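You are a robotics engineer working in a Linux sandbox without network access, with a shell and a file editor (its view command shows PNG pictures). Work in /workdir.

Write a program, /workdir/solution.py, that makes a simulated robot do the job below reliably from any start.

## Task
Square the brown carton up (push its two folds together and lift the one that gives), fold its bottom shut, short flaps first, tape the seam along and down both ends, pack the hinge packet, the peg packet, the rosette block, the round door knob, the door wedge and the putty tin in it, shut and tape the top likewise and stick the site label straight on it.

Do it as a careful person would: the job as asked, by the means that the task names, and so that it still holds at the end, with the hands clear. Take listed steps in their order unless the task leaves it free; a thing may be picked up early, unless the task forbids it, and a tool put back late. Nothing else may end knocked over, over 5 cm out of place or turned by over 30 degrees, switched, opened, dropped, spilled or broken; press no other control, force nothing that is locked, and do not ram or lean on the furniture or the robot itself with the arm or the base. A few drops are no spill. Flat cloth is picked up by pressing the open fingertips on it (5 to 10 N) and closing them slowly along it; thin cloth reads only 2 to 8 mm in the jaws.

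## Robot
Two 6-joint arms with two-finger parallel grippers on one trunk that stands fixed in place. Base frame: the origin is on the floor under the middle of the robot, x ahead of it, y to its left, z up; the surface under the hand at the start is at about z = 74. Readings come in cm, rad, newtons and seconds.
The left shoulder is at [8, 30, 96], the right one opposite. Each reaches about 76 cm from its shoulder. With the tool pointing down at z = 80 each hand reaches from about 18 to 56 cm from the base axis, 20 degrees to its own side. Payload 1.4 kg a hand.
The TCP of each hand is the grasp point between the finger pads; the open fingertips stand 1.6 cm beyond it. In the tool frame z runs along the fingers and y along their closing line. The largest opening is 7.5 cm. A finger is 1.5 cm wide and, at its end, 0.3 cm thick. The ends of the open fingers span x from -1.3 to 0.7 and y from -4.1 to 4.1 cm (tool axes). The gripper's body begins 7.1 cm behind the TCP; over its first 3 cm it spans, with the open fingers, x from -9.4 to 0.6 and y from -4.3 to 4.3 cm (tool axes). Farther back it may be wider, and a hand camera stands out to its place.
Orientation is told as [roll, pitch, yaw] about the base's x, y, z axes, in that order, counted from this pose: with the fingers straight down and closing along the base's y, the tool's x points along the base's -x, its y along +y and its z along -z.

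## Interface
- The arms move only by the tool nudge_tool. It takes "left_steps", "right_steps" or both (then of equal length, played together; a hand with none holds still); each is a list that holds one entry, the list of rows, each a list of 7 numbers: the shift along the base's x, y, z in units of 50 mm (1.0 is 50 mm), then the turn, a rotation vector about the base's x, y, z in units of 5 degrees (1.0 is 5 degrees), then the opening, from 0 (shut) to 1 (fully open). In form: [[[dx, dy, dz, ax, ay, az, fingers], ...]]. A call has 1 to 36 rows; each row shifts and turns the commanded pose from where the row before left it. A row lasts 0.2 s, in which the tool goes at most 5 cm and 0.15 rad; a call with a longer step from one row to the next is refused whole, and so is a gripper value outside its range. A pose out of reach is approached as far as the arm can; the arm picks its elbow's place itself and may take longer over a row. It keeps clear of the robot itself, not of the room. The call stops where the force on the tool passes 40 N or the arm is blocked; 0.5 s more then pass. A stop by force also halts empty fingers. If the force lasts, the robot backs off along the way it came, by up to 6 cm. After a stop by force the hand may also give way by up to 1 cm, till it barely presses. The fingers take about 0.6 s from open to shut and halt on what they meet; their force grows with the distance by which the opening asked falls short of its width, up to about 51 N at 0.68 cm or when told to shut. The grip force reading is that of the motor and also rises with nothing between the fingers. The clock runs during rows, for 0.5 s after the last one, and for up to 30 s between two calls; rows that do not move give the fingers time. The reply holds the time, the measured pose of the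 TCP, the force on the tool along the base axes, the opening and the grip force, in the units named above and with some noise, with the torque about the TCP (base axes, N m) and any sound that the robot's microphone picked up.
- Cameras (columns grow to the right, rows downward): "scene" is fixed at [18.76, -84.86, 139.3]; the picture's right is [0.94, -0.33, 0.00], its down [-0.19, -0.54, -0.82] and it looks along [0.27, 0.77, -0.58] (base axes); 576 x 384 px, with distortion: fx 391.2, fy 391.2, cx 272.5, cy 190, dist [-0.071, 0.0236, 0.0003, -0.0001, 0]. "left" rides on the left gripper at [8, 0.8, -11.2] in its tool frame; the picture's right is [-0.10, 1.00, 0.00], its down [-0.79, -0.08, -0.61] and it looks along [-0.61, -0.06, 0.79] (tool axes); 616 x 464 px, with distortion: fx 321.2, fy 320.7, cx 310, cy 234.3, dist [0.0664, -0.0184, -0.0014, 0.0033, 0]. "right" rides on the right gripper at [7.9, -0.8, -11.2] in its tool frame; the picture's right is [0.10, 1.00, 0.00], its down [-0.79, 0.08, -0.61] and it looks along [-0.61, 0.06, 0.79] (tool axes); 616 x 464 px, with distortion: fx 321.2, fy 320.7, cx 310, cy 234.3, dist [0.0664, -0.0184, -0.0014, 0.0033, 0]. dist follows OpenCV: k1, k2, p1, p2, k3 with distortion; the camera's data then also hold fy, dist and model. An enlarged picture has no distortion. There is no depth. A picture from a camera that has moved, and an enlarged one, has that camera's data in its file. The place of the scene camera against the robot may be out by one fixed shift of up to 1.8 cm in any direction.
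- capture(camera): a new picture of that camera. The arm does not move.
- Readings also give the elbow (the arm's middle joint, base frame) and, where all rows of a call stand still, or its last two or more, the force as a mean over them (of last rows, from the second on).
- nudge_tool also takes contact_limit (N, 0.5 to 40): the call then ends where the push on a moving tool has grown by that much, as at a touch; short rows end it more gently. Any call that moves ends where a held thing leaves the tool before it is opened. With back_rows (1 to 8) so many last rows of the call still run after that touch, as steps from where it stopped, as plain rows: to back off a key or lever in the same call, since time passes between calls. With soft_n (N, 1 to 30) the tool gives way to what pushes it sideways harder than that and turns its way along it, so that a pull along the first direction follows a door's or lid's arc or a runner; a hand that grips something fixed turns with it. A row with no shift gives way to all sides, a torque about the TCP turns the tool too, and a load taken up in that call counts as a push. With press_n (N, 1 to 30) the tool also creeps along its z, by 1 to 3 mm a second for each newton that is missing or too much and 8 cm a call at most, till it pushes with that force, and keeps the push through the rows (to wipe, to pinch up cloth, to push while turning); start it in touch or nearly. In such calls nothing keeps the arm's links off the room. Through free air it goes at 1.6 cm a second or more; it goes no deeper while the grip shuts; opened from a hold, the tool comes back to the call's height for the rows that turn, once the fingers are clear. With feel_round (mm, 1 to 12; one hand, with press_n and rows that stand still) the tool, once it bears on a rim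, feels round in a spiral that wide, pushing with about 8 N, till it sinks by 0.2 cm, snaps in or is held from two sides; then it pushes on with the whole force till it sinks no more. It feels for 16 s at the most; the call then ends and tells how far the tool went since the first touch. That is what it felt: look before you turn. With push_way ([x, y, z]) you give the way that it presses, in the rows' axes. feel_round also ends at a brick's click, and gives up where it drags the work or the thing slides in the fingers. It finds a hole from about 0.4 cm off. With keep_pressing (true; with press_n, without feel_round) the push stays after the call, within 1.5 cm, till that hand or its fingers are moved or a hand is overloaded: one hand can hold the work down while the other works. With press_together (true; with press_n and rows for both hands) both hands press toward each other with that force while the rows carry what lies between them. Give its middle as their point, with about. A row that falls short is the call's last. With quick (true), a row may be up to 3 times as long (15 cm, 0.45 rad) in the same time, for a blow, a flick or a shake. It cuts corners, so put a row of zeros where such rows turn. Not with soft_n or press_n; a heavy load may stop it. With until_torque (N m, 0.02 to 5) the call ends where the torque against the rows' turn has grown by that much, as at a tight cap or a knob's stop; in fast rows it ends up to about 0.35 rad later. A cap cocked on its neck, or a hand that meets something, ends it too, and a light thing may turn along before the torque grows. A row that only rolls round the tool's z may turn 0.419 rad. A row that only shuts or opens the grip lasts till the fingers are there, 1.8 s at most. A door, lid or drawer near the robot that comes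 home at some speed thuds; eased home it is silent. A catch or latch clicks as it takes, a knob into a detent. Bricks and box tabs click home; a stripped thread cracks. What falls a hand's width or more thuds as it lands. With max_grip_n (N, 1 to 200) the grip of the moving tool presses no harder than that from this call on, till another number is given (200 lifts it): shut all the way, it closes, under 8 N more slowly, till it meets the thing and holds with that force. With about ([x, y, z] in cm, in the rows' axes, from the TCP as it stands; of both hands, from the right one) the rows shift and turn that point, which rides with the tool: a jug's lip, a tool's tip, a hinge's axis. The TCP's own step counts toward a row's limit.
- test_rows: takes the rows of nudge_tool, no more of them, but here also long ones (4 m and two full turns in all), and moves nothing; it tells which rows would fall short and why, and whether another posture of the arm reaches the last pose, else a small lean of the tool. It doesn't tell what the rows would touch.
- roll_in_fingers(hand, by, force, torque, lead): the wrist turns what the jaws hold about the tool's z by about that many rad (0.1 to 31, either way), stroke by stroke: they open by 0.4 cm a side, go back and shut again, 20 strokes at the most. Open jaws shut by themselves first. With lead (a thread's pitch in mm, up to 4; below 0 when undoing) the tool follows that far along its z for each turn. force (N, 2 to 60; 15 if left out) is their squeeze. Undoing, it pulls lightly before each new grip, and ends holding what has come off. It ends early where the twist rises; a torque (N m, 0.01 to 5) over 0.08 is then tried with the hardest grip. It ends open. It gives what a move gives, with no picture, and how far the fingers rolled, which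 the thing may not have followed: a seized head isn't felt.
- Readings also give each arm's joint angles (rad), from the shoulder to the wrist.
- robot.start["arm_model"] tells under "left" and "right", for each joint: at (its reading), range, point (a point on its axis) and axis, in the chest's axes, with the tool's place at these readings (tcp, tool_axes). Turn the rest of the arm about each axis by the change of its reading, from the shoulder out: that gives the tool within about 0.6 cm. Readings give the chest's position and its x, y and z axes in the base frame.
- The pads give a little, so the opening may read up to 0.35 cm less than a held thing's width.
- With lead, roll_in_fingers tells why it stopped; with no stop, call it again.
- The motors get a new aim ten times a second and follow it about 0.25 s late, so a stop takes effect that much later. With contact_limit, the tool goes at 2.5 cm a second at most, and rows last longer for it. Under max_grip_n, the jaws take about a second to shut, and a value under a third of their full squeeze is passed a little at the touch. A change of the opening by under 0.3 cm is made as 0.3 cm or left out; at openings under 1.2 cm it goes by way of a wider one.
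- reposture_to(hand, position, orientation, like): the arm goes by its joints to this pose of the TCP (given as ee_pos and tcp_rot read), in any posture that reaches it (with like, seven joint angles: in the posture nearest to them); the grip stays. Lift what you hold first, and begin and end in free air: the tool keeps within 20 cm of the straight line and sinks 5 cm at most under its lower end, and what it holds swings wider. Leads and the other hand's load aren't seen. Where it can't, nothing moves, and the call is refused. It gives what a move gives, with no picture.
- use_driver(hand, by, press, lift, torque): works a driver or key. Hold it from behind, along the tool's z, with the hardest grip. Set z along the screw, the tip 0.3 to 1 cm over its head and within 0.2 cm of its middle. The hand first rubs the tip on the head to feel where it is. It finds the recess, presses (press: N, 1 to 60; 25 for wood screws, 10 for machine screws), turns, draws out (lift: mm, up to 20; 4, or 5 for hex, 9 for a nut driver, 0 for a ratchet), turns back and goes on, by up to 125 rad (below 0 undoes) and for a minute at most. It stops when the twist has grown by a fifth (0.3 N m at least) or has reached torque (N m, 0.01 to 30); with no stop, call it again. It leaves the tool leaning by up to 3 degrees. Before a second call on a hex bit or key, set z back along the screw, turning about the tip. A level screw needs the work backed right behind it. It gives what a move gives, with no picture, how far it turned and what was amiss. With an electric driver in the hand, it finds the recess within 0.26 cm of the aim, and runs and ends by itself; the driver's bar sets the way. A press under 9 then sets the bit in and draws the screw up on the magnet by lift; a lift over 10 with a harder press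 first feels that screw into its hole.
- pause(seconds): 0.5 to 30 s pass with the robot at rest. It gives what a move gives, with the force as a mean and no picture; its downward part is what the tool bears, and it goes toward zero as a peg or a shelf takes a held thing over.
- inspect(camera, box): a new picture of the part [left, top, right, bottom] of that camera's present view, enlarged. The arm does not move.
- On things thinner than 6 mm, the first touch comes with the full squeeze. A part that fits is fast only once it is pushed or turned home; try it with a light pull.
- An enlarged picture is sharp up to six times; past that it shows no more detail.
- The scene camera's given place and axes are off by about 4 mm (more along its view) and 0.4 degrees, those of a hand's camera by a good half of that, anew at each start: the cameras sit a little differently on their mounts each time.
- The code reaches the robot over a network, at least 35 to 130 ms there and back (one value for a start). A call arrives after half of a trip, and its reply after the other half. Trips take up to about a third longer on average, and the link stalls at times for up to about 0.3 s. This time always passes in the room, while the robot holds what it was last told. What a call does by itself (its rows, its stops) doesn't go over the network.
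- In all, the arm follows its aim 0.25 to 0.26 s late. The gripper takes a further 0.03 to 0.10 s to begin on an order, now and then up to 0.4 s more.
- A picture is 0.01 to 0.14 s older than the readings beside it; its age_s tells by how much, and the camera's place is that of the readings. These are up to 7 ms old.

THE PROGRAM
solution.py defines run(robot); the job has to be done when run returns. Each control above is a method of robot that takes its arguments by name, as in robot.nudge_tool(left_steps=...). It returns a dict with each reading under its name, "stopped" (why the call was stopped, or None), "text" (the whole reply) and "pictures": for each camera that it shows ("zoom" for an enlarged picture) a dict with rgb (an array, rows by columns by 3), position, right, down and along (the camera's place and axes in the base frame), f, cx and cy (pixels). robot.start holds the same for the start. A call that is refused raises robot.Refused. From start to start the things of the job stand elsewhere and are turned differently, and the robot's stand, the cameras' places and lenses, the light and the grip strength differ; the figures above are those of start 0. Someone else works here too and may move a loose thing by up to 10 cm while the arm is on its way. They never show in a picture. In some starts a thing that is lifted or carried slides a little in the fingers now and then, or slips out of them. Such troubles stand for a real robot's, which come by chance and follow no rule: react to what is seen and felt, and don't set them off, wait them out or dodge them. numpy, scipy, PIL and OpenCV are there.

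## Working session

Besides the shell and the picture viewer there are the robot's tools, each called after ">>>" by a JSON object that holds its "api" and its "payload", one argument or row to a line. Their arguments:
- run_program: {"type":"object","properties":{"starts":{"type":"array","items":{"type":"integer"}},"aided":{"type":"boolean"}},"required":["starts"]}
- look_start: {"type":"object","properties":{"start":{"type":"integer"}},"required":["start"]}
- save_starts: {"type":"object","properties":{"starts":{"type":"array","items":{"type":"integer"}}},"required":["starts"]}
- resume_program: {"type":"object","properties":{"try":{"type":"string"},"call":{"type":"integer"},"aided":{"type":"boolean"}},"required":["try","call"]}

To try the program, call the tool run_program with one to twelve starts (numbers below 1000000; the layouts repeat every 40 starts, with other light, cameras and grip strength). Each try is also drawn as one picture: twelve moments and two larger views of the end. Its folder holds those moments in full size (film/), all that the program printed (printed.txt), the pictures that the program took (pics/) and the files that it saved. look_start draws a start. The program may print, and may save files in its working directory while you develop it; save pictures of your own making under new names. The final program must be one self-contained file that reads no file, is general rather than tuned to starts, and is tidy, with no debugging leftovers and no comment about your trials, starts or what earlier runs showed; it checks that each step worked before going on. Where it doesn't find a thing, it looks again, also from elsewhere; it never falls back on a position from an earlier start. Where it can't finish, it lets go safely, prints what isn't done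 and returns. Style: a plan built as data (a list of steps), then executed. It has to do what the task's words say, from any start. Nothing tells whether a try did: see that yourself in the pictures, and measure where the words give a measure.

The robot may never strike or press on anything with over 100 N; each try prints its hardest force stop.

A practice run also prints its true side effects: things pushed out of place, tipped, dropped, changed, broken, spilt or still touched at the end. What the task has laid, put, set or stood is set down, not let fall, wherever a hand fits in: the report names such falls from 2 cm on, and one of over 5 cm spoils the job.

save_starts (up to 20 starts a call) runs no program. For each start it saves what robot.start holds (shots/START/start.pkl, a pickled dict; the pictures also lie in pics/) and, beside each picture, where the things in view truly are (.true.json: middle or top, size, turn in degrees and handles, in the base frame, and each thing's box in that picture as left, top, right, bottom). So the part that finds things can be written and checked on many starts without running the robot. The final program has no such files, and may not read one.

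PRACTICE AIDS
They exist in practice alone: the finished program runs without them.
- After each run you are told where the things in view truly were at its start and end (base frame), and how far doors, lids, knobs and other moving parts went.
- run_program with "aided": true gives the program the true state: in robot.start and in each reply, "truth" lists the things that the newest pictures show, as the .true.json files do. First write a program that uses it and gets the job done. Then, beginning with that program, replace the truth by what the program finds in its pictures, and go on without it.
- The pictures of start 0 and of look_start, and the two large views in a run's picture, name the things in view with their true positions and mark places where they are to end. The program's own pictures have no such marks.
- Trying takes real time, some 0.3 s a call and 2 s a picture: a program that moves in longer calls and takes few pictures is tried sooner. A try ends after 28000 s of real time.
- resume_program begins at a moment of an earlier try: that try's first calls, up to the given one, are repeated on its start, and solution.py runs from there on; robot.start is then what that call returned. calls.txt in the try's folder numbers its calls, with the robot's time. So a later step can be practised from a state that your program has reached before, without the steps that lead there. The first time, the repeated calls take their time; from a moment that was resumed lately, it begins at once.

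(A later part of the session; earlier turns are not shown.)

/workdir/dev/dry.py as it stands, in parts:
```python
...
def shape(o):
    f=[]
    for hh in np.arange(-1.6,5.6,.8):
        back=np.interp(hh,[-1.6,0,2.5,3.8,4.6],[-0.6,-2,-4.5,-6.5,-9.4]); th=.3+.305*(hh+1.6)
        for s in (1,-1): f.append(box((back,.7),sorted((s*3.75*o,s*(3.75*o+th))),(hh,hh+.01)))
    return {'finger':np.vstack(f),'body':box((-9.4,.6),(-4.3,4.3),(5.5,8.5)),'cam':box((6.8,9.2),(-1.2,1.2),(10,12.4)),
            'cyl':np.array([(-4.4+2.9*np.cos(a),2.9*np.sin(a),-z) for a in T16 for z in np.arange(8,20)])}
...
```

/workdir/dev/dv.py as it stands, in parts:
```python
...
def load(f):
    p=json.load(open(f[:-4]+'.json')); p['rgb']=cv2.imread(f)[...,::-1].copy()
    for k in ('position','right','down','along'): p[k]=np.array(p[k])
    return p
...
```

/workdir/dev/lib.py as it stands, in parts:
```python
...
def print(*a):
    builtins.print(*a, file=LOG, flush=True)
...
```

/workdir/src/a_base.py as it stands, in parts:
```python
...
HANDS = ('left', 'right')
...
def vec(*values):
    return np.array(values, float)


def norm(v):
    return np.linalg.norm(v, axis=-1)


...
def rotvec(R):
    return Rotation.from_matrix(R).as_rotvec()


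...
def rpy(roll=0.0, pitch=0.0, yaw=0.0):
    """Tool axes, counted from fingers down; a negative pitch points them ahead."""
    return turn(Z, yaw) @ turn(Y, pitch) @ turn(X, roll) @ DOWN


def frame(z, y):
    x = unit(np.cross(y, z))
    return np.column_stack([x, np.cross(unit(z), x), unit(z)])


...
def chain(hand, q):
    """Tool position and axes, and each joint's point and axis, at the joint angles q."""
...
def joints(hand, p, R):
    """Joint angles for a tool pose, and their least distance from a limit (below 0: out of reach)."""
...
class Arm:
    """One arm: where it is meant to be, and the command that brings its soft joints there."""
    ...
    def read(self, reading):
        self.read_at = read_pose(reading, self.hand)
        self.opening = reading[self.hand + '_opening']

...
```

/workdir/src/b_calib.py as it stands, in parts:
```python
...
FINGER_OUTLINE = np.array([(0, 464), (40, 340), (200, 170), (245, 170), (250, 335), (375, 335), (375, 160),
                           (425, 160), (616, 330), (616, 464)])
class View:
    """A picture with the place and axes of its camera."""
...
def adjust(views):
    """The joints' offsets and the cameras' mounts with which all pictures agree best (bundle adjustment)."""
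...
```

>>> {"api": "run_program", "payload": {
  "starts": [0,1,2,3,4,5,6,7,8,9],
  "aided": true
}}

```text
start 0: the program ran to its end; ended at 45 s after 33 calls; force stops 0; side effects: none; picture: runs/057_start0/film.png
truly, at the start (base frame, cm): brown carton middle [43.5, 4.0, 74.2], turned -90.0 degrees; hinge packet middle [35.1, 28.1, 75.4], turned -179.0 degrees; brown carton inside top [39.0, 4.0, 82.8], turned -90.0 degrees; peg packet middle [32.9, 41.0, 75.7], turned -21.0 degrees; rosette block middle [62.6, 12.4, 75.2], turned -23.0 degrees; round door knob middle [46.6, 30.4, 75.9], turned 103.0 degrees; door wedge middle [59.4, 23.2, 75.5], turned -88.0 degrees; putty tin middle [63.4, 35.5, 75.7], turned -34.0 degrees; site label middle [42.0, -50.0, 81.5], turned -90.0 degrees; brown carton back bottom flap middle [34.1, -13.0, 75.2], turned to 0.0 degrees (shut 90.0, open 0.0); brown carton front bottom flap middle [34.1, 4.0, 74.2], turned to 0.0 degrees (shut 90.0, open 0.0); brown carton left bottom flap middle [34.5, 7.5, 74.9], turned to 0.0 degrees (shut 90.0, open 0.0); brown carton right bottom flap middle [34.5, -16.5, 74.5], turned to -0.0 degrees (shut 90.0, open 0.0); brown carton back wall middle [43.5, -13.0, 75.2], turned to 178.0 degrees (shut 90.0, open 0.0); brown carton left wall middle [43.5, 7.5, 74.9], turned to 2.0 degrees (shut 90.0, open 0.0); brown carton right wall middle [43.5, -16.5, 74.5], turned to 2.0 degrees (shut 90.0, open 0.0)
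truly, at the end (base frame, cm): brown carton middle [43.5, 4.0, 74.2], turned -90.0 degrees; hinge packet middle [35.1, 28.1, 75.4], turned -179.0 degrees; brown carton inside top [39.0, 4.0, 82.8], turned -90.0 degrees; peg packet middle [32.9, 41.0, 75.7], turned -21.0 degrees; rosette block middle [62.6, 12.4, 75.2], turned -23.0 degrees; round door knob middle [46.6, 30.4, 75.9], turned 103.0 degrees; door wedge middle [59.4, 23.2, 75.5], turned -88.0 degrees; putty tin middle [63.4, 35.5, 75.7], turned -34.0 degrees; site label middle [42.0, -50.0, 81.5], turned -90.0 degrees; label feeder middle [44.6, -50.0, 77.7], turned -90.0 degrees; blue tape gun middle [45.9, -35.3, 76.9], turned 5.0 degrees; brown carton right bottom flap middle [34.5, -16.5, 74.5], turned to -0.0 degrees (shut 90.0, open 0.0); brown carton back bottom flap middle [34.1, -13.0, 75.2], turned to 0.0 degrees (shut 90.0, open 0.0); brown carton right wall middle [43.5, -16.5, 74.5], turned to 2.0 degrees (shut 90.0, open 0.0); brown carton back wall middle [43.5, -13.0, 75.2], turned to 178.0 degrees (shut 90.0, open 0.0); brown carton left bottom flap middle [34.5, 7.5, 74.9], turned to 0.0 degrees (shut 90.0, open 0.0)
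truly, parts that move: brown carton back bottom flap turns from 90 (shut) to 0 (open) degrees: 0 at the start, 0 to 0 on the way, 0 at the end; brown carton front bottom flap turns from 90 (shut) to 0 (open) degrees: 0 at the start, 0 to 0 on the way, 0 at the end; brown carton left bottom flap turns from 90 (shut) to 0 (open) degrees: 0 at the start, 0 to 0 on the way, 0 at the end; brown carton right bottom flap turns from 90 (shut) to 0 (open) degrees: -0 at the start, -0 to -0 on the way, -0 at the end; brown carton back wall turns from 90 (shut) to 0 (open) degrees: 178 at the start, 178 to 178 on the way, 178 at the end; brown carton left wall turns from 90 (shut) to 0 (open) degrees: 2 at the start, 2 to 2 on the way, 2 at the end; brown carton right wall turns from 90 (shut) to 0 (open) degrees: 2 at the start, 2 to 2 on the way, 2 at the end; brown carton back top flap turns from 90 (shut) to 0 (open) degrees: 0 at the start, 0 to 0 on the way, 0 at the end

start 1: the program ran to its end; ended at 48 s after 33 calls; force stops 0; side effects: none; picture: runs/057_start1/film.png
truly, at the start (base frame, cm): brown carton middle [51.4, 7.5, 74.2], turned -82.0 degrees; hinge packet middle [55.8, 35.1, 75.4], turned 174.0 degrees; brown carton inside top [47.0, 6.9, 82.8], turned -82.0 degrees; peg packet middle [41.8, 29.2, 75.7], turned 12.0 degrees; rosette block middle [58.8, 25.9, 75.2], turned -161.0 degrees; round door knob middle [71.4, 27.9, 75.9], turned -109.0 degrees; door wedge middle [66.3, 39.3, 75.5], turned -24.0 degrees; putty tin middle [47.2, 49.9, 75.7], turned 116.0 degrees; site label middle [51.7, -48.6, 81.5], turned -111.0 degrees; brown carton front bottom flap middle [42.1, 6.2, 74.2], turned to 0.0 degrees (shut 90.0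, open 0.0); brown carton back bottom flap middle [44.5, -10.6, 75.2], turned to 0.0 degrees (shut 90.0, open 0.0); brown carton left bottom flap middle [42.0, 9.8, 74.9], turned to 0.0 degrees (shut 90.0, open 0.0); brown carton right bottom flap middle [45.4, -14.0, 74.5], turned to -0.0 degrees (shut 90.0, open 0.0); brown carton back wall middle [53.8, -9.3, 75.2], turned to 178.0 degrees (shut 90.0, open 0.0); brown carton left wall middle [50.9, 11.0, 74.9], turned to 2.0 degrees (shut 90.0, open 0.0); brown carton front top flap middle [60.7, 8.8, 74.2], turned to 0.0 degrees (shut 90.0, open 0.0)
truly, at the end (base frame, cm): hinge packet middle [55.8, 35.1, 75.4], turned 174.0 degrees; brown carton inside top [47.0, 6.9, 82.8], turned -82.0 degrees; peg packet middle [41.8, 29.2, 75.7], turned 12.0 degrees; rosette block middle [58.8, 25.9, 75.2], turned -161.0 degrees; round door knob middle [71.4, 27.9, 75.9], turned -109.0 degrees; door wedge middle [66.3, 39.3, 75.5], turned -24.0 degrees; putty tin middle [47.2, 49.9, 75.7], turned 116.0 degrees; site label middle [51.7, -48.6, 81.5], turned -111.0 degrees; label feeder middle [54.2, -49.6, 77.7], turned -111.0 degrees; blue tape gun middle [53.4, -29.9, 76.9], turned -4.0 degrees; brown carton right bottom flap middle [45.4, -14.0, 74.5], turned to -0.0 degrees (shut 90.0, open 0.0); brown carton left bottom flap middle [42.0, 9.8, 74.9], turned to 0.0 degrees (shut 90.0, open 0.0); brown carton back bottom flap middle [44.5, -10.6, 75.2], turned to 0.0 degrees (shut 90.0, open 0.0)
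truly, parts that move: brown carton front bottom flap turns from 90 (shut) to 0 (open) degrees: 0 at the start, 0 to 0 on the way, 0 at the end; brown carton back bottom flap turns from 90 (shut) to 0 (open) degrees: 0 at the start, 0 to 0 on the way, 0 at the end; brown carton left bottom flap turns from 90 (shut) to 0 (open) degrees: 0 at the start, 0 to 0 on the way, 0 at the end; brown carton right bottom flap turns from 90 (shut) to 0 (open) degrees: -0 at the start, -0 to -0 on the way, -0 at the end; brown carton back wall turns from 90 (shut) to 0 (open) degrees: 178 at the start, 178 to 178 on the way, 178 at the end; brown carton left wall turns from 90 (shut) to 0 (open) degrees: 2 at the start, 2 to 2 on the way, 2 at the end; brown carton front top flap turns from 90 (shut) to 0 (open) degrees: 0 at the start, 0 to 0 on the way, 0 at the end; brown carton left top flap turns from 90 (shut) to 0 (open) degrees: 0 at the start, 0 to 0 on the way, 0 at the end

start 2: the program ran to its end; ended at 46 s after 33 calls; force stops 0; side effects: none; picture: runs/057_start2/film.png
truly, at the start (base frame, cm): brown carton middle [53.5, 19.0, 74.2], turned -90.0 degrees; hinge packet middle [52.1, 36.5, 75.4], turned 106.0 degrees; brown carton inside top [49.0, 19.0, 82.8], turned -90.0 degrees; peg packet middle [42.1, 55.2, 75.7], turned -74.0 degrees; rosette block middle [42.2, 45.8, 75.2], turned -142.0 degrees; round door knob middle [61.7, 38.0, 75.9], turned 159.0 degrees; door wedge middle [55.3, 54.9, 75.5], turned -142.0 degrees; putty tin middle [71.7, 48.9, 75.7], turned 26.0 degrees; site label middle [52.0, -35.0, 81.5], turned -90.0 degrees; brown carton back bottom flap middle [44.1, 2.0, 75.2], turned to 0.0 degrees (shut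 90.0, open 0.0); brown carton right bottom flap middle [44.5, -1.5, 74.5], turned to -0.0 degrees (shut 90.0, open 0.0); brown carton left bottom flap middle [44.5, 22.5, 74.9], turned to 0.0 degrees (shut 90.0, open 0.0); brown carton front bottom flap middle [44.1, 19.0, 74.2], turned to 0.0 degrees (shut 90.0, open 0.0); brown carton back wall middle [53.5, 2.0, 75.2], turned to 178.0 degrees (shut 90.0, open 0.0); brown carton left wall middle [53.5, 22.5, 74.9], turned to 2.0 degrees (shut 90.0, open 0.0); brown carton back top flap middle [62.9, 2.0, 75.2], turned to 0.0 degrees (shut 90.0, open 0.0)
truly, at the end (base frame, cm): brown carton middle [53.5, 19.0, 74.2], turned -90.0 degrees; hinge packet middle [52.1, 36.5, 75.4], turned 106.0 degrees; brown carton inside top [49.0, 19.0, 82.8], turned -90.0 degrees; peg packet middle [42.1, 55.2, 75.7], turned -74.0 degrees; rosette block middle [42.2, 45.8, 75.2], turned -142.0 degrees; round door knob middle [61.7, 38.0, 75.9], turned 159.0 degrees; door wedge middle [55.3, 54.9, 75.5], turned -142.0 degrees; putty tin middle [71.7, 48.9, 75.7], turned 26.0 degrees; site label middle [52.0, -35.0, 81.5], turned -90.0 degrees; brown carton left bottom flap middle [44.5, 22.5, 74.9], turned to 0.0 degrees (shut 90.0, open 0.0); brown carton front bottom flap middle [44.1, 19.0, 74.2], turned to 0.0 degrees (shut 90.0, open 0.0); label feeder middle [54.6, -35.0, 77.7], turned -90.0 degrees; brown carton left wall middle [53.5, 22.5, 74.9], turned to 2.0 degrees (shut 90.0, open 0.0); blue tape gun middle [55.9, -20.3, 76.9], turned 5.0 degrees
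truly, parts that move: brown carton back bottom flap turns from 90 (shut) to 0 (open) degrees: 0 at the start, 0 to 0 on the way, 0 at the end; brown carton right bottom flap turns from 90 (shut) to 0 (open) degrees: -0 at the start, -0 to -0 on the way, -0 at the end; brown carton left bottom flap turns from 90 (shut) to 0 (open) degrees: 0 at the start, 0 to 0 on the way, 0 at the end; brown carton front bottom flap turns from 90 (shut) to 0 (open) degrees: 0 at the start, 0 to 0 on the way, 0 at the end; brown carton back wall turns from 90 (shut) to 0 (open) degrees: 178 at the start, 178 to 178 on the way, 178 at the end; brown carton left wall turns from 90 (shut) to 0 (open) degrees: 2 at the start, 2 to 2 on the way, 2 at the end; brown carton back top flap turns from 90 (shut) to 0 (open) degrees: 0 at the start, 0 to 0 on the way, 0 at the end; brown carton front top flap turns from 90 (shut) to 0 (open) degrees: 0 at the start, 0 to 0 on the way, 0 at the end

start 3: the program ran to its end; ended at 45 s after 33 calls; force stops 0; side effects: none; picture: runs/057_start3/film.png
truly, at the start (base frame, cm): brown carton middle [43.7, 10.9, 74.2], turned -99.0 degrees; hinge packet middle [35.0, 32.9, 75.4], turned -49.0 degrees; brown carton inside top [39.3, 11.5, 82.8], turned -99.0 degrees; peg packet middle [36.1, 46.1, 75.7], turned -89.0 degrees; rosette block middle [62.4, 5.4, 75.2], turned 104.0 degrees; round door knob middle [47.7, 39.6, 75.9], turned -5.0 degrees; door wedge middle [51.0, 47.3, 75.5], turned -172.0 degrees; putty tin middle [62.9, 42.1, 75.7], turned -56.0 degrees; site label middle [32.2, -43.7, 81.5], turned -105.0 degrees; brown carton back bottom flap middle [31.9, -4.5, 75.2], turned to 0.0 degrees (shut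 90.0, open 0.0); brown carton back wall middle [41.2, -5.9, 75.2], turned to 178.0 degrees (shut 90.0, open 0.0); brown carton front bottom flap middle [34.4, 12.3, 74.2], turned to 0.0 degrees (shut 90.0, open 0.0); brown carton left bottom flap middle [35.4, 15.7, 74.9], turned to 0.0 degrees (shut 90.0, open 0.0); brown carton left wall middle [44.3, 14.3, 74.9], turned to 2.0 degrees (shut 90.0, open 0.0); brown carton back top flap middle [50.4, -7.3, 75.2], turned to 0.0 degrees (shut 90.0, open 0.0); brown carton front top flap middle [53.0, 9.4, 74.2], turned to 0.0 degrees (shut 90.0, open 0.0)
truly, at the end (base frame, cm): brown carton middle [43.7, 10.9, 74.2], turned -99.0 degrees; hinge packet middle [35.0, 32.9, 75.4], turned -49.0 degrees; brown carton inside top [39.3, 11.5, 82.8], turned -99.0 degrees; peg packet middle [36.1, 46.1, 75.7], turned -89.0 degrees; rosette block middle [62.4, 5.4, 75.2], turned 104.0 degrees; round door knob middle [47.7, 39.6, 75.9], turned -5.0 degrees; door wedge middle [51.0, 47.3, 75.5], turned -172.0 degrees; putty tin middle [62.9, 42.1, 75.7], turned -56.0 degrees; site label middle [32.2, -43.7, 81.5], turned -105.0 degrees; label feeder middle [34.7, -44.4, 77.7], turned -105.0 degrees; brown carton left bottom flap middle [35.4, 15.7, 74.9], turned to 0.0 degrees (shut 90.0, open 0.0); brown carton front bottom flap middle [34.4, 12.3, 74.2], turned to 0.0 degrees (shut 90.0, open 0.0); brown carton left wall middle [44.3, 14.3, 74.9], turned to 2.0 degrees (shut 90.0, open 0.0); brown carton right bottom flap middle [31.7, -8.0, 74.5], turned to -0.0 degrees (shut 90.0, open 0.0); brown carton right wall middle [40.6, -9.4, 74.5], turned to 2.0 degrees (shut 90.0, open 0.0); brown carton back bottom flap middle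 [31.9, -4.5, 75.2], turned to 0.0 degrees (shut 90.0, open 0.0)
truly, parts that move: brown carton back bottom flap turns from 90 (shut) to 0 (open) degrees: 0 at the start, 0 to 0 on the way, 0 at the end; brown carton back wall turns from 90 (shut) to 0 (open) degrees: 178 at the start, 178 to 178 on the way, 178 at the end; brown carton front bottom flap turns from 90 (shut) to 0 (open) degrees: 0 at the start, 0 to 0 on the way, 0 at the end; brown carton left bottom flap turns from 90 (shut) to 0 (open) degrees: 0 at the start, 0 to 0 on the way, 0 at the end; brown carton left wall turns from 90 (shut) to 0 (open) degrees: 2 at the start, 2 to 2 on the way, 2 at the end; brown carton back top flap turns from 90 (shut) to 0 (open) degrees: 0 at the start, 0 to 0 on the way, 0 at the end; brown carton front top flap turns from 90 (shut) to 0 (open) degrees: 0 at the start, 0 to 0 on the way, 0 at the end; brown carton left top flap turns from 90 (shut) to 0 (open) degrees: 0 at the start, 0 to 0 on the way, 0 at the end

start 4: the program ran to its end; ended at 43 s after 33 calls; force stops 0; side effects: none; picture: runs/057_start4/film.png
truly, at the start (base frame, cm): brown carton middle [43.5, 9.0, 74.2], turned -90.0 degrees; hinge packet middle [33.0, 27.0, 75.4], turned -2.0 degrees; brown carton inside top [39.0, 9.0, 82.8], turned -90.0 degrees; peg packet middle [54.7, 45.6, 75.7], turned 99.0 degrees; rosette block middle [44.4, 44.9, 75.2], turned 128.0 degrees; round door knob middle [63.0, 40.1, 75.9], turned -90.0 degrees; door wedge middle [30.7, 42.6, 75.5], turned 96.0 degrees; putty tin middle [61.6, 13.4, 75.7], turned -26.0 degrees; site label middle [42.0, -45.0, 81.5], turned -90.0 degrees; label feeder middle [44.6, -45.0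, 77.7], turned -90.0 degrees; blue tape gun middle [45.9, -30.3, 76.9], turned 5.0 degrees; brown carton right bottom flap middle [34.5, -11.5, 74.5], turned to -0.0 degrees (shut 90.0, open 0.0); brown carton right wall middle [43.5, -11.5, 74.5], turned to 2.0 degrees (shut 90.0, open 0.0); brown carton back bottom flap middle [34.1, -8.0, 75.2], turned to 0.0 degrees (shut 90.0, open 0.0); brown carton back wall middle [43.5, -8.0, 75.2], turned to 178.0 degrees (shut 90.0, open 0.0); brown carton back top flap middle [52.9, -8.0, 75.2], turned to 0.0 degrees (shut 90.0, open 0.0)
truly, at the end (base frame, cm): brown carton middle [43.5, 9.0, 74.2], turned -90.0 degrees; hinge packet middle [33.0, 27.0, 75.4], turned -2.0 degrees; brown carton inside top [39.0, 9.0, 82.8], turned -90.0 degrees; peg packet middle [54.7, 45.6, 75.7], turned 99.0 degrees; rosette block middle [44.4, 44.9, 75.2], turned 128.0 degrees; round door knob middle [63.0, 40.1, 75.9], turned -90.0 degrees; door wedge middle [30.7, 42.6, 75.5], turned 96.0 degrees; putty tin middle [61.6, 13.4, 75.7], turned -26.0 degrees; site label middle [42.0, -45.0, 81.5], turned -90.0 degrees; label feeder middle [44.6, -45.0, 77.7], turned -90.0 degrees; blue tape gun middle [45.9, -30.3, 76.9], turned 5.0 degrees; brown carton left bottom flap middle [34.5, 12.5, 74.9], turned to 0.0 degrees (shut 90.0, open 0.0); brown carton right bottom flap middle [34.5, -11.5, 74.5], turned to -0.0 degrees (shut 90.0, open 0.0); brown carton left wall middle [43.5, 12.5, 74.9], turned to 2.0 degrees (shut 90.0, open 0.0); brown carton front bottom flap middle [34.1, 9.0, 74.2], turned to 0.0 degrees (shut 90.0, open 0.0); brown carton back bottom flap middle [34.1, -8.0, 75.2], turned to 0.0 degrees (shut 90.0,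 open 0.0)
truly, parts that move: brown carton right bottom flap turns from 90 (shut) to 0 (open) degrees: -0 at the start, -0 to -0 on the way, -0 at the end; brown carton right wall turns from 90 (shut) to 0 (open) degrees: 2 at the start, 2 to 2 on the way, 2 at the end; brown carton back bottom flap turns from 90 (shut) to 0 (open) degrees: 0 at the start, 0 to 0 on the way, 0 at the end; brown carton back wall turns from 90 (shut) to 0 (open) degrees: 178 at the start, 178 to 178 on the way, 178 at the end; brown carton back top flap turns from 90 (shut) to 0 (open) degrees: 0 at the start, 0 to 0 on the way, 0 at the end; brown carton left bottom flap turns from 90 (shut) to 0 (open) degrees: 0 at the start, 0 to 0 on the way, 0 at the end; brown carton front bottom flap turns from 90 (shut) to 0 (open) degrees: 0 at the start, 0 to 0 on the way, 0 at the end; brown carton left wall turns from 90 (shut) to 0 (open) degrees: 2 at the start, 2 to 2 on the way, 2 at the end

start 5: the program ran to its end; ended at 45 s after 33 calls; force stops 0; side effects: none; picture: runs/057_start5/film.png
truly, at the start (base frame, cm): brown carton middle [46.5, 27.8, 74.2], turned -86.0 degrees; hinge packet middle [51.2, 57.0, 75.4], turned 30.0 degrees; brown carton inside top [42.1, 27.4, 82.8], turned -86.0 degrees; peg packet middle [31.3, 47.6, 75.7], turned -11.0 degrees; rosette block middle [37.3, 61.1, 75.2], turned -152.0 degrees; round door knob middle [40.0, 46.9, 75.9], turned -90.0 degrees; door wedge middle [51.2, 46.8, 75.5], turned 162.0 degrees; putty tin middle [67.3, 41.1, 75.7], turned 4.0 degrees; site label middle [41.3, -31.4, 81.5], turned -93.0 degrees; brown carton back bottom flap middle [38.4, 10.1, 75.2], turned to 0.0 degrees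 (shut 90.0, open 0.0); brown carton back wall middle [47.7, 10.8, 75.2], turned to 178.0 degrees (shut 90.0, open 0.0); blue tape gun middle [46.8, -11.6, 76.9], turned -4.0 degrees; brown carton front bottom flap middle [37.2, 27.1, 74.2], turned to 0.0 degrees (shut 90.0, open 0.0); brown carton left bottom flap middle [37.3, 30.6, 74.9], turned to 0.0 degrees (shut 90.0, open 0.0); brown carton back top flap middle [57.1, 11.5, 75.2], turned to 0.0 degrees (shut 90.0, open 0.0); brown carton left wall middle [46.3, 31.3, 74.9], turned to 2.0 degrees (shut 90.0, open 0.0)
truly, at the end (base frame, cm): brown carton middle [46.5, 27.8, 74.2], turned -86.0 degrees; hinge packet middle [51.2, 57.0, 75.4], turned 30.0 degrees; brown carton inside top [42.1, 27.4, 82.8], turned -86.0 degrees; peg packet middle [31.3, 47.6, 75.7], turned -11.0 degrees; rosette block middle [37.3, 61.1, 75.2], turned -152.0 degrees; round door knob middle [40.0, 46.9, 75.9], turned -90.0 degrees; door wedge middle [51.2, 46.8, 75.5], turned 162.0 degrees; putty tin middle [67.3, 41.1, 75.7], turned 4.0 degrees; site label middle [41.3, -31.4, 81.5], turned -93.0 degrees; label feeder middle [43.9, -31.5, 77.7], turned -93.0 degrees; brown carton left bottom flap middle [37.3, 30.6, 74.9], turned to 0.0 degrees (shut 90.0, open 0.0); brown carton front bottom flap middle [37.2, 27.1, 74.2], turned to 0.0 degrees (shut 90.0, open 0.0); brown carton left wall middle [46.3, 31.3, 74.9], turned to 2.0 degrees (shut 90.0, open 0.0); brown carton left top flap middle [55.2, 31.9, 74.9], turned to 0.0 degrees (shut 90.0, open 0.0); brown carton back bottom flap middle [38.4, 10.1, 75.2], turned to 0.0 degrees (shut 90.0, open 0.0); brown carton front top flap middle [55.9, 28.4, 74.2], turned to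 0.0 degrees (shut 90.0, open 0.0)
truly, parts that move: brown carton back bottom flap turns from 90 (shut) to 0 (open) degrees: 0 at the start, 0 to 0 on the way, 0 at the end; brown carton back wall turns from 90 (shut) to 0 (open) degrees: 178 at the start, 178 to 178 on the way, 178 at the end; brown carton front bottom flap turns from 90 (shut) to 0 (open) degrees: 0 at the start, 0 to 0 on the way, 0 at the end; brown carton left bottom flap turns from 90 (shut) to 0 (open) degrees: 0 at the start, 0 to 0 on the way, 0 at the end; brown carton back top flap turns from 90 (shut) to 0 (open) degrees: 0 at the start, 0 to 0 on the way, 0 at the end; brown carton left wall turns from 90 (shut) to 0 (open) degrees: 2 at the start, 2 to 2 on the way, 2 at the end; brown carton left top flap turns from 90 (shut) to 0 (open) degrees: 0 at the start, 0 to 0 on the way, 0 at the end; brown carton front top flap turns from 90 (shut) to 0 (open) degrees: 0 at the start, 0 to 0 on the way, 0 at the end

start 6: the program ran to its end; ended at 44 s after 33 calls; force stops 0; side effects: none; picture: runs/057_start6/film.png
truly, at the start (base frame, cm): brown carton middle [43.7, 15.5, 74.2], turned -84.0 degrees; hinge packet middle [46.9, 36.0, 75.4], turned 80.0 degrees; brown carton inside top [39.2, 15.0, 82.8], turned -84.0 degrees; peg packet middle [65.0, 51.0, 75.7], turned -22.0 degrees; rosette block middle [65.4, 14.9, 75.2], turned -148.0 degrees; round door knob middle [45.0, 47.9, 75.9], turned 37.0 degrees; door wedge middle [57.0, 31.1, 75.5], turned -16.0 degrees; putty tin middle [58.5, 41.1, 75.7], turned -135.0 degrees; site label middle [48.9, -44.7, 81.5], turned -66.0 degrees; brown carton back bottom flap middle [36.2, -2.4, 75.2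], turned to 0.0 degrees (shut 90.0, open 0.0); brown carton left bottom flap middle [34.4, 18.0, 74.9], turned to 0.0 degrees (shut 90.0, open 0.0); brown carton front bottom flap middle [34.3, 14.5, 74.2], turned to 0.0 degrees (shut 90.0, open 0.0); brown carton left wall middle [43.3, 19.0, 74.9], turned to 2.0 degrees (shut 90.0, open 0.0); brown carton back wall middle [45.5, -1.4, 75.2], turned to 178.0 degrees (shut 90.0, open 0.0); brown carton left top flap middle [52.2, 20.0, 74.9], turned to 0.0 degrees (shut 90.0, open 0.0); brown carton back top flap middle [54.9, -0.4, 75.2], turned to 0.0 degrees (shut 90.0, open 0.0)
truly, at the end (base frame, cm): brown carton middle [43.7, 15.5, 74.2], turned -84.0 degrees; hinge packet middle [46.9, 36.0, 75.4], turned 80.0 degrees; brown carton inside top [39.2, 15.0, 82.8], turned -84.0 degrees; peg packet middle [65.0, 51.0, 75.7], turned -22.0 degrees; rosette block middle [65.4, 14.9, 75.2], turned -148.0 degrees; round door knob middle [45.0, 47.9, 75.9], turned 37.0 degrees; door wedge middle [57.0, 31.1, 75.5], turned -16.0 degrees; putty tin middle [58.5, 41.1, 75.7], turned -135.0 degrees; site label middle [48.9, -44.7, 81.5], turned -66.0 degrees; brown carton left bottom flap middle [34.4, 18.0, 74.9], turned to 0.0 degrees (shut 90.0, open 0.0); label feeder middle [51.3, -43.7, 77.7], turned -66.0 degrees; brown carton left wall middle [43.3, 19.0, 74.9], turned to 2.0 degrees (shut 90.0, open 0.0); brown carton front bottom flap middle [34.3, 14.5, 74.2], turned to 0.0 degrees (shut 90.0, open 0.0); brown carton left top flap middle [52.2, 20.0, 74.9], turned to 0.0 degrees (shut 90.0, open 0.0); blue tape gun middle [53.8, -25.4, 76.9], turned 8.0 degrees; brown carton front top flap middle [53.0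, 16.5, 74.2], turned to 0.0 degrees (shut 90.0, open 0.0)
truly, parts that move: brown carton back bottom flap turns from 90 (shut) to 0 (open) degrees: 0 at the start, 0 to 0 on the way, 0 at the end; brown carton left bottom flap turns from 90 (shut) to 0 (open) degrees: 0 at the start, 0 to 0 on the way, 0 at the end; brown carton front bottom flap turns from 90 (shut) to 0 (open) degrees: 0 at the start, 0 to 0 on the way, 0 at the end; brown carton left wall turns from 90 (shut) to 0 (open) degrees: 2 at the start, 2 to 2 on the way, 2 at the end; brown carton back wall turns from 90 (shut) to 0 (open) degrees: 178 at the start, 178 to 178 on the way, 178 at the end; brown carton left top flap turns from 90 (shut) to 0 (open) degrees: 0 at the start, 0 to 0 on the way, 0 at the end; brown carton back top flap turns from 90 (shut) to 0 (open) degrees: 0 at the start, 0 to 0 on the way, 0 at the end; brown carton front top flap turns from 90 (shut) to 0 (open) degrees: 0 at the start, 0 to 0 on the way, 0 at the end

start 7: the program ran to its end; ended at 46 s after 33 calls; force stops 0; side effects: none; picture: runs/057_start7/film.png
truly, at the start (base frame, cm): brown carton middle [38.5, 24.0, 74.2], turned -90.0 degrees; hinge packet middle [50.3, 41.2, 75.4], turned 5.0 degrees; brown carton inside top [34.0, 24.0, 82.8], turned -90.0 degrees; peg packet middle [27.4, 49.8, 75.7], turned -84.0 degrees; rosette block middle [57.2, 30.5, 75.2], turned 14.0 degrees; round door knob middle [58.5, 55.0, 75.9], turned -109.0 degrees; door wedge middle [28.2, 61.7, 75.5], turned 146.0 degrees; putty tin middle [37.0, 43.8, 75.7], turned 153.0 degrees; site label middle [37.0, -30.0, 81.5], turned -90.0 degrees; brown carton back bottom flap middle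 [29.1, 7.0, 75.2], turned to 0.0 degrees (shut 90.0, open 0.0); brown carton back wall middle [38.5, 7.0, 75.2], turned to 178.0 degrees (shut 90.0, open 0.0); brown carton left bottom flap middle [29.5, 27.5, 74.9], turned to 0.0 degrees (shut 90.0, open 0.0); blue tape gun middle [40.9, -15.3, 76.9], turned 5.0 degrees; brown carton left wall middle [38.5, 27.5, 74.9], turned to 2.0 degrees (shut 90.0, open 0.0); brown carton back top flap middle [47.9, 7.0, 75.2], turned to 0.0 degrees (shut 90.0, open 0.0); brown carton front bottom flap middle [29.1, 24.0, 74.2], turned to 0.0 degrees (shut 90.0, open 0.0)
truly, at the end (base frame, cm): brown carton middle [38.5, 24.0, 74.2], turned -90.0 degrees; hinge packet middle [50.3, 41.2, 75.4], turned 5.0 degrees; brown carton inside top [34.0, 24.0, 82.8], turned -90.0 degrees; peg packet middle [27.4, 49.8, 75.7], turned -84.0 degrees; rosette block middle [57.2, 30.5, 75.2], turned 14.0 degrees; round door knob middle [58.5, 55.0, 75.9], turned -109.0 degrees; door wedge middle [28.2, 61.7, 75.5], turned 146.0 degrees; putty tin middle [37.0, 43.8, 75.7], turned 153.0 degrees; site label middle [37.0, -30.0, 81.5], turned -90.0 degrees; label feeder middle [39.6, -30.0, 77.7], turned -90.0 degrees; brown carton left bottom flap middle [29.5, 27.5, 74.9], turned to 0.0 degrees (shut 90.0, open 0.0); brown carton front bottom flap middle [29.1, 24.0, 74.2], turned to 0.0 degrees (shut 90.0, open 0.0); brown carton left wall middle [38.5, 27.5, 74.9], turned to 2.0 degrees (shut 90.0, open 0.0); brown carton left top flap middle [47.5, 27.5, 74.9], turned to 0.0 degrees (shut 90.0, open 0.0); blue tape gun middle [40.9, -15.3, 76.9], turned 5.0 degrees; brown carton front top flap middle [47.9, 24.0, 74.2], turned to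 0.0 degrees (shut 90.0, open 0.0)
truly, parts that move: brown carton back bottom flap turns from 90 (shut) to 0 (open) degrees: 0 at the start, 0 to 0 on the way, 0 at the end; brown carton back wall turns from 90 (shut) to 0 (open) degrees: 178 at the start, 178 to 178 on the way, 178 at the end; brown carton left bottom flap turns from 90 (shut) to 0 (open) degrees: 0 at the start, 0 to 0 on the way, 0 at the end; brown carton left wall turns from 90 (shut) to 0 (open) degrees: 2 at the start, 2 to 2 on the way, 2 at the end; brown carton back top flap turns from 90 (shut) to 0 (open) degrees: 0 at the start, 0 to 0 on the way, 0 at the end; brown carton front bottom flap turns from 90 (shut) to 0 (open) degrees: 0 at the start, 0 to 0 on the way, 0 at the end; brown carton left top flap turns from 90 (shut) to 0 (open) degrees: 0 at the start, 0 to 0 on the way, 0 at the end; brown carton front top flap turns from 90 (shut) to 0 (open) degrees: 0 at the start, 0 to 0 on the way, 0 at the end

start 8: the program ran to its end; ended at 44 s after 33 calls; force stops 0; side effects: none; picture: runs/057_start8/film.png
truly, at the start (base frame, cm): brown carton middle [41.5, 6.6, 74.2], turned -67.0 degrees; hinge packet middle [42.3, 50.1, 75.4], turned 174.0 degrees; brown carton inside top [37.3, 4.8, 82.8], turned -67.0 degrees; peg packet middle [66.0, 43.5, 75.7], turned 177.0 degrees; rosette block middle [69.8, 20.3, 75.2], turned -83.0 degrees; round door knob middle [39.8, 28.2, 75.9], turned -7.0 degrees; door wedge middle [56.5, 23.7, 75.5], turned 175.0 degrees; putty tin middle [52.8, 35.6, 75.7], turned 32.0 degrees; site label middle [47.9, -48.6, 81.5], turned -82.0 degrees; brown carton front bottom flap middle [32.8, 2.9, 74.2], turned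 to 0.0 degrees (shut 90.0, open 0.0); brown carton left bottom flap middle [31.8, 6.3, 74.9], turned to 0.0 degrees (shut 90.0, open 0.0); brown carton back bottom flap middle [39.4, -12.7, 75.2], turned to 0.0 degrees (shut 90.0, open 0.0); brown carton left wall middle [40.1, 9.8, 74.9], turned to 2.0 degrees (shut 90.0, open 0.0); brown carton left top flap middle [48.4, 13.3, 74.9], turned to 0.0 degrees (shut 90.0, open 0.0); brown carton back wall middle [48.0, -9.1, 75.2], turned to 178.0 degrees (shut 90.0, open 0.0); brown carton front top flap middle [50.1, 10.2, 74.2], turned to 0.0 degrees (shut 90.0, open 0.0)
truly, at the end (base frame, cm): brown carton middle [41.5, 6.6, 74.2], turned -67.0 degrees; hinge packet middle [42.3, 50.1, 75.4], turned 174.0 degrees; brown carton inside top [37.3, 4.8, 82.8], turned -67.0 degrees; peg packet middle [66.0, 43.5, 75.7], turned 177.0 degrees; rosette block middle [69.8, 20.3, 75.2], turned -83.0 degrees; round door knob middle [39.8, 28.2, 75.9], turned -7.0 degrees; door wedge middle [56.5, 23.7, 75.5], turned 175.0 degrees; putty tin middle [52.8, 35.6, 75.7], turned 32.0 degrees; site label middle [47.9, -48.6, 81.5], turned -82.0 degrees; label feeder middle [50.4, -48.3, 77.7], turned -82.0 degrees; brown carton right bottom flap middle [41.1, -15.8, 74.5], turned to -0.0 degrees (shut 90.0, open 0.0); brown carton back bottom flap middle [39.4, -12.7, 75.2], turned to 0.0 degrees (shut 90.0, open 0.0); blue tape gun middle [56.1, -27.3, 76.9], turned 12.0 degrees; brown carton left wall middle [40.1, 9.8, 74.9], turned to 2.0 degrees (shut 90.0, open 0.0); brown carton left bottom flap middle [31.8, 6.3, 74.9], turned to 0.0 degrees (shut 90.0, open 0.0); brown carton left top flap middle [48.4, 13.3, 74.9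], turned to 0.0 degrees (shut 90.0, open 0.0)
truly, parts that move: brown carton front bottom flap turns from 90 (shut) to 0 (open) degrees: 0 at the start, 0 to 0 on the way, 0 at the end; brown carton left bottom flap turns from 90 (shut) to 0 (open) degrees: 0 at the start, 0 to 0 on the way, 0 at the end; brown carton back bottom flap turns from 90 (shut) to 0 (open) degrees: 0 at the start, 0 to 0 on the way, 0 at the end; brown carton left wall turns from 90 (shut) to 0 (open) degrees: 2 at the start, 2 to 2 on the way, 2 at the end; brown carton left top flap turns from 90 (shut) to 0 (open) degrees: 0 at the start, 0 to 0 on the way, 0 at the end; brown carton back wall turns from 90 (shut) to 0 (open) degrees: 178 at the start, 178 to 178 on the way, 178 at the end; brown carton front top flap turns from 90 (shut) to 0 (open) degrees: 0 at the start, 0 to 0 on the way, 0 at the end; brown carton right wall turns from 90 (shut) to 0 (open) degrees: 2 at the start, 2 to 2 on the way, 2 at the end

start 9: the program ran to its end; ended at 45 s after 33 calls; force stops 0; side effects: none; picture: runs/057_start9/film.png
truly, at the start (base frame, cm): brown carton middle [49.5, 22.0, 74.2], turned -88.0 degrees; hinge packet middle [40.8, 40.5, 75.4], turned -28.0 degrees; brown carton inside top [45.1, 21.8, 82.8], turned -88.0 degrees; peg packet middle [73.4, 47.2, 75.7], turned -77.0 degrees; rosette block middle [53.8, 51.0, 75.2], turned -68.0 degrees; round door knob middle [45.4, 58.0, 75.9], turned 170.0 degrees; door wedge middle [65.3, 38.6, 75.5], turned -10.0 degrees; putty tin middle [64.9, 55.9, 75.7], turned -59.0 degrees; site label middle [63.0, -31.9, 81.5], turned -97.0 degrees; brown carton back bottom flap middle [40.8, 4.7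, 75.2], turned to 0.0 degrees (shut 90.0, open 0.0); brown carton right bottom flap middle [41.3, 1.2, 74.5], turned to -0.0 degrees (shut 90.0, open 0.0); brown carton left bottom flap middle [40.4, 25.2, 74.9], turned to 0.0 degrees (shut 90.0, open 0.0); brown carton back wall middle [50.2, 5.0, 75.2], turned to 178.0 degrees (shut 90.0, open 0.0); brown carton front bottom flap middle [40.2, 21.6, 74.2], turned to 0.0 degrees (shut 90.0, open 0.0); brown carton left wall middle [49.4, 25.5, 74.9], turned to 2.0 degrees (shut 90.0, open 0.0); brown carton back top flap middle [59.6, 5.4, 75.2], turned to 0.0 degrees (shut 90.0, open 0.0)
truly, at the end (base frame, cm): brown carton middle [49.5, 22.0, 74.2], turned -88.0 degrees; hinge packet middle [40.8, 40.5, 75.4], turned -28.0 degrees; brown carton inside top [45.1, 21.8, 82.8], turned -88.0 degrees; peg packet middle [73.4, 47.2, 75.7], turned -77.0 degrees; rosette block middle [53.8, 51.0, 75.2], turned -68.0 degrees; round door knob middle [45.4, 58.0, 75.9], turned 170.0 degrees; door wedge middle [65.3, 38.6, 75.5], turned -10.0 degrees; putty tin middle [64.9, 55.9, 75.7], turned -59.0 degrees; site label middle [63.0, -31.9, 81.5], turned -97.0 degrees; brown carton left bottom flap middle [40.4, 25.2, 74.9], turned to 0.0 degrees (shut 90.0, open 0.0); brown carton front bottom flap middle [40.2, 21.6, 74.2], turned to 0.0 degrees (shut 90.0, open 0.0); brown carton left wall middle [49.4, 25.5, 74.9], turned to 2.0 degrees (shut 90.0, open 0.0); brown carton left top flap middle [58.4, 25.8, 74.9], turned to 0.0 degrees (shut 90.0, open 0.0); brown carton front top flap middle [58.9, 22.3, 74.2], turned to 0.0 degrees (shut 90.0, open 0.0); label feeder middle [65.6, -32.2, 77.7], turned -97.0 degrees
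truly, parts that move: brown carton back bottom flap turns from 90 (shut) to 0 (open) degrees: 0 at the start, 0 to 0 on the way, 0 at the end; brown carton right bottom flap turns from 90 (shut) to 0 (open) degrees: -0 at the start, -0 to -0 on the way, -0 at the end; brown carton left bottom flap turns from 90 (shut) to 0 (open) degrees: 0 at the start, 0 to 0 on the way, 0 at the end; brown carton back wall turns from 90 (shut) to 0 (open) degrees: 178 at the start, 178 to 178 on the way, 178 at the end; brown carton front bottom flap turns from 90 (shut) to 0 (open) degrees: 0 at the start, 0 to 0 on the way, 0 at the end; brown carton left wall turns from 90 (shut) to 0 (open) degrees: 2 at the start, 2 to 2 on the way, 2 at the end; brown carton back top flap turns from 90 (shut) to 0 (open) degrees: 0 at the start, 0 to 0 on the way, 0 at the end; brown carton left top flap turns from 90 (shut) to 0 (open) degrees: 0 at the start, 0 to 0 on the way, 0 at the end
```

```bash
cd /workdir; cat runs/057*/log.txt
```

```text
calib {'left': 650, 'right': 589, 'scene': 481} [-0.94  1.31 -0.71  4.05  0.25  0.04] [-0.58  0.74 -0.53  3.05 -2.14 -0.36] [-0.69 -0.54 -0.29  0.    0.01  0.01] z 74.0
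== 0 calibrate t=44.9 call=33 cpu=5
calib {'left': 1238, 'right': 689, 'scene': 495} [-1.56  0.77 -0.01  0.19 -1.17 -1.78] [ 0.62  0.94 -0.55 -2.15  0.17  0.65] [-0.86  0.76  0.23 -0.01  0.01  0.01] z 74.0
== 0 calibrate t=47.8 call=33 cpu=6
calib {'left': 1161, 'right': 1225, 'scene': 807} [-0.52  0.19 -1.64  5.81  0.67 -1.01] [ 0.99 -0.55 -0.28  1.49  0.43  1.47] [-2.12  0.6  -0.25 -0.01  0.01  0.01] z 74.0
== 0 calibrate t=45.9 call=33 cpu=6
calib {'left': 942, 'right': 824, 'scene': 351} [-2.03  1.18 -0.51  0.75 -1.11  2.78] [ 1.93  1.7  -1.   -2.58  2.28 -0.18] [-0.22  0.78 -0.45  0.    0.    0.03] z 74.0
== 0 calibrate t=44.5 call=33 cpu=5
calib {'left': 895, 'right': 593, 'scene': 508} [-1.74  0.95  0.14  2.49 -0.37  0.5 ] [ 1.78  0.58 -0.02 -2.07  1.58  0.59] [ 2.2  -0.35  0.57 -0.01  0.    0.03] z 74.0
== 0 calibrate t=43.1 call=33 cpu=5
calib {'left': 726, 'right': 618, 'scene': 407} [ 1.87  0.89 -1.06 -1.75  0.72 -0.76] [-2.17  0.4  -0.61  2.98 -1.61  0.15] [ 1.55 -0.94 -0.09 -0.   -0.01 -0.03] z 74.0
== 0 calibrate t=45.4 call=33 cpu=5
calib {'left': 686, 'right': 527, 'scene': 408} [-1.27  0.7  -0.77  3.73 -0.4   2.08] [ 1.09 -0.07  0.4  -1.27  0.37 -0.32] [ 0.62 -0.32 -0.32 -0.01 -0.    0.02] z 74.0
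== 0 calibrate t=44.4 call=33 cpu=5
calib {'left': 468, 'right': 449, 'scene': 460} [ 0.34  1.67 -1.   -1.37 -2.57 -2.14] [-1.68  0.81 -0.01  0.9  -0.48  0.37] [ 0.1   0.81  0.76  0.   -0.   -0.01] z 74.0
== 0 calibrate t=46.2 call=33 cpu=4
calib {'left': 558, 'right': 545, 'scene': 435} [ 0.56  1.58 -0.81  0.57 -0.15 -1.76] [ 0.21  0.9   0.16  2.17  2.67 -2.59] [-1.8  -1.02 -0.66 -0.    0.02 -0.01] z 74.0
== 0 calibrate t=43.9 call=33 cpu=5
calib {'left': 1032, 'right': 712, 'scene': 602} [ 1.23  0.6  -0.74  3.1   2.02 -0.52] [-0.21  0.51 -0.11  3.23  2.31 -2.17] [-0.74  0.31  0.47 -0.    0.   -0.  ] z 74.0
== 0 calibrate t=44.5 call=33 cpu=5
```

```bash
cd /workdir
cat > dev/off.py <<'E'
"""offline: from off import *  -> all of src + views(run)"""
import sys,glob,pickle,os,json,time,numpy as np
np.set_printoptions(precision=2,suppress=True,linewidth=170,legacy='1.25')
exec(''.join(open(f).read() for f in sorted(glob.glob('/workdir/src/*.py'))))
def note(*a): print(*a)
def views(run,pick=lambda v:True):
    d=f'/workdir/runs/{run}'; D=pickle.load(open(d+'/views.pkl','rb'))
    if not os.path.exists(d+'/sums.pkl'): pickle.dump({int(cv2.imread(f).sum()):f for f in glob.glob(d+'/pics/*.png')},open(d+'/sums.pkl','wb'))
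    S=pickle.load(open(d+'/sums.pkl','rb')); out=[]
    for w in D['views']:
        v=View.__new__(View); v.__dict__.update(w)
        if not pick(v) or v.sum not in S: continue
        v.file=S[v.sum]; v.rgb=cv2.imread(v.file)[...,::-1].copy(); v.free=np.full(v.rgb.shape[:2],255,np.uint8)
        if v.camera in HANDS: cv2.fillPoly(v.free,[FINGER_OUTLINE],0)
        out.append(v)
    return out,D
def mont(ims,cols,width,f='/workdir/tmp/m.png'):
    ims=[cv2.resize(i if i.ndim==3 else cv2.cvtColor(i,cv2.COLOR_GRAY2RGB),(width,int(width*ims[0].shape[0]/ims[0].shape[1])),interpolation=cv2.INTER_AREA) for i in ims]; ims+=[ims[0]*0]*(-len(ims)%cols)
    cv2.imwrite(f,np.vstack([np.hstack(ims[i:i+cols]) for i in range(0,len(ims),cols)])[...,::-1])
E
cat > tmp/cmp.py <<'E'
import sys; sys.path.insert(0,'/workdir/dev')
from off import *
import off
def old(k):
    S=pickle.load(open(f'/workdir/shots/{k}/start.pkl','rb')); out=[]
    for d in pickle.load(open(f'/workdir/runs/056_start{k}/cal.pkl','rb')):
        arms={h:Arm(h,S) for h in HANDS}; h=d['cam']; p=d['pic']
        if h in HANDS:
            p0,R0=arms[h].read_at; c=S['pictures'][h]; M=R0.T@np.column_stack([c['right'],c['down'],c['along']]); t=R0.T@(np.array(c['position'])-p0)
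            R=Rotation.from_matrix(np.column_stack([p['right'],p['down'],p['along']])@M.T).as_matrix(); arms[h].read_at=(p['position']-R@t,R)
            out.append(View(h,p,arms))
    return out
WP=[(vec(39,12,95),frame(vec(0,-.87,-.5),X)),(vec(45,20,75),rpy(-25,0,0)),(vec(60,35,76),rpy(0,-40,0)),(vec(39,5,80),rpy(0,-15,0))]
def diff(a,b):
    out=[]
    for h in HANDS:
        e=[(chain(h,q+a[h][0])[0]-chain(h,q+b[h][0])[0],rotvec(chain(h,q+a[h][0])[1]@chain(h,q+b[h][0])[1].T)) for q in (joints('left',*w)[0] for w in WP)]
        out+=[np.mean([v[0] for v in e],0)*10,round(np.degrees(np.mean([norm(v[1]) for v in e])),2)]
    return out
if __name__=='__main__':
  for k in range(4):
    V,D=views(f'057_start{k}'); V=V[1:]
    f=f'/workdir/tmp/ref{k}.pkl'
    if not os.path.exists(f):
        for v in V: v.eye,v.axes=v.given
        pickle.dump(adjust(V+old(k))[0],open(f,'wb'))
    ref=pickle.load(open(f,'rb'))
    for v in V: v.eye,v.axes=v.given
    t=time.time(); x,n,P=adjust(V); print(k,round(time.time()-t),n,*diff(x,ref),x['right'][1][:3],ref['right'][1][:3])
E
python3 tmp/cmp.py
```

```text
0 3 {'left': 650, 'right': 589, 'scene': 481} [2.6  0.94 2.1 ] 0.51 [ 3.16 -0.24  2.88] 0.78 [-0.12  0.14 -0.44] [-0.22  0.25 -0.9 ]
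1 4 {'left': 1238, 'right': 689, 'scene': 495} [ 2.23 -5.43  2.56] 1.1 [ 0.48 -7.76  1.14] 1.31 [-0.08  0.04 -0.14] [-0.02 -0.06 -0.48]
2 4 {'left': 1161, 'right': 1225, 'scene': 807} [ 6.59 -4.17 10.14] 1.84 [ 4.1  -3.33  8.12] 1.77 [ 0.29 -0.04 -0.19] [ 0.34 -0.19 -0.43]
3 4 {'left': 942, 'right': 824, 'scene': 351} [ 0.58 -0.46  1.78] 0.31 [ 1.21 -0.73  0.15] 0.18 [-0.11  0.12 -0.2 ] [-0.27 -0.01 -0.3 ]
```

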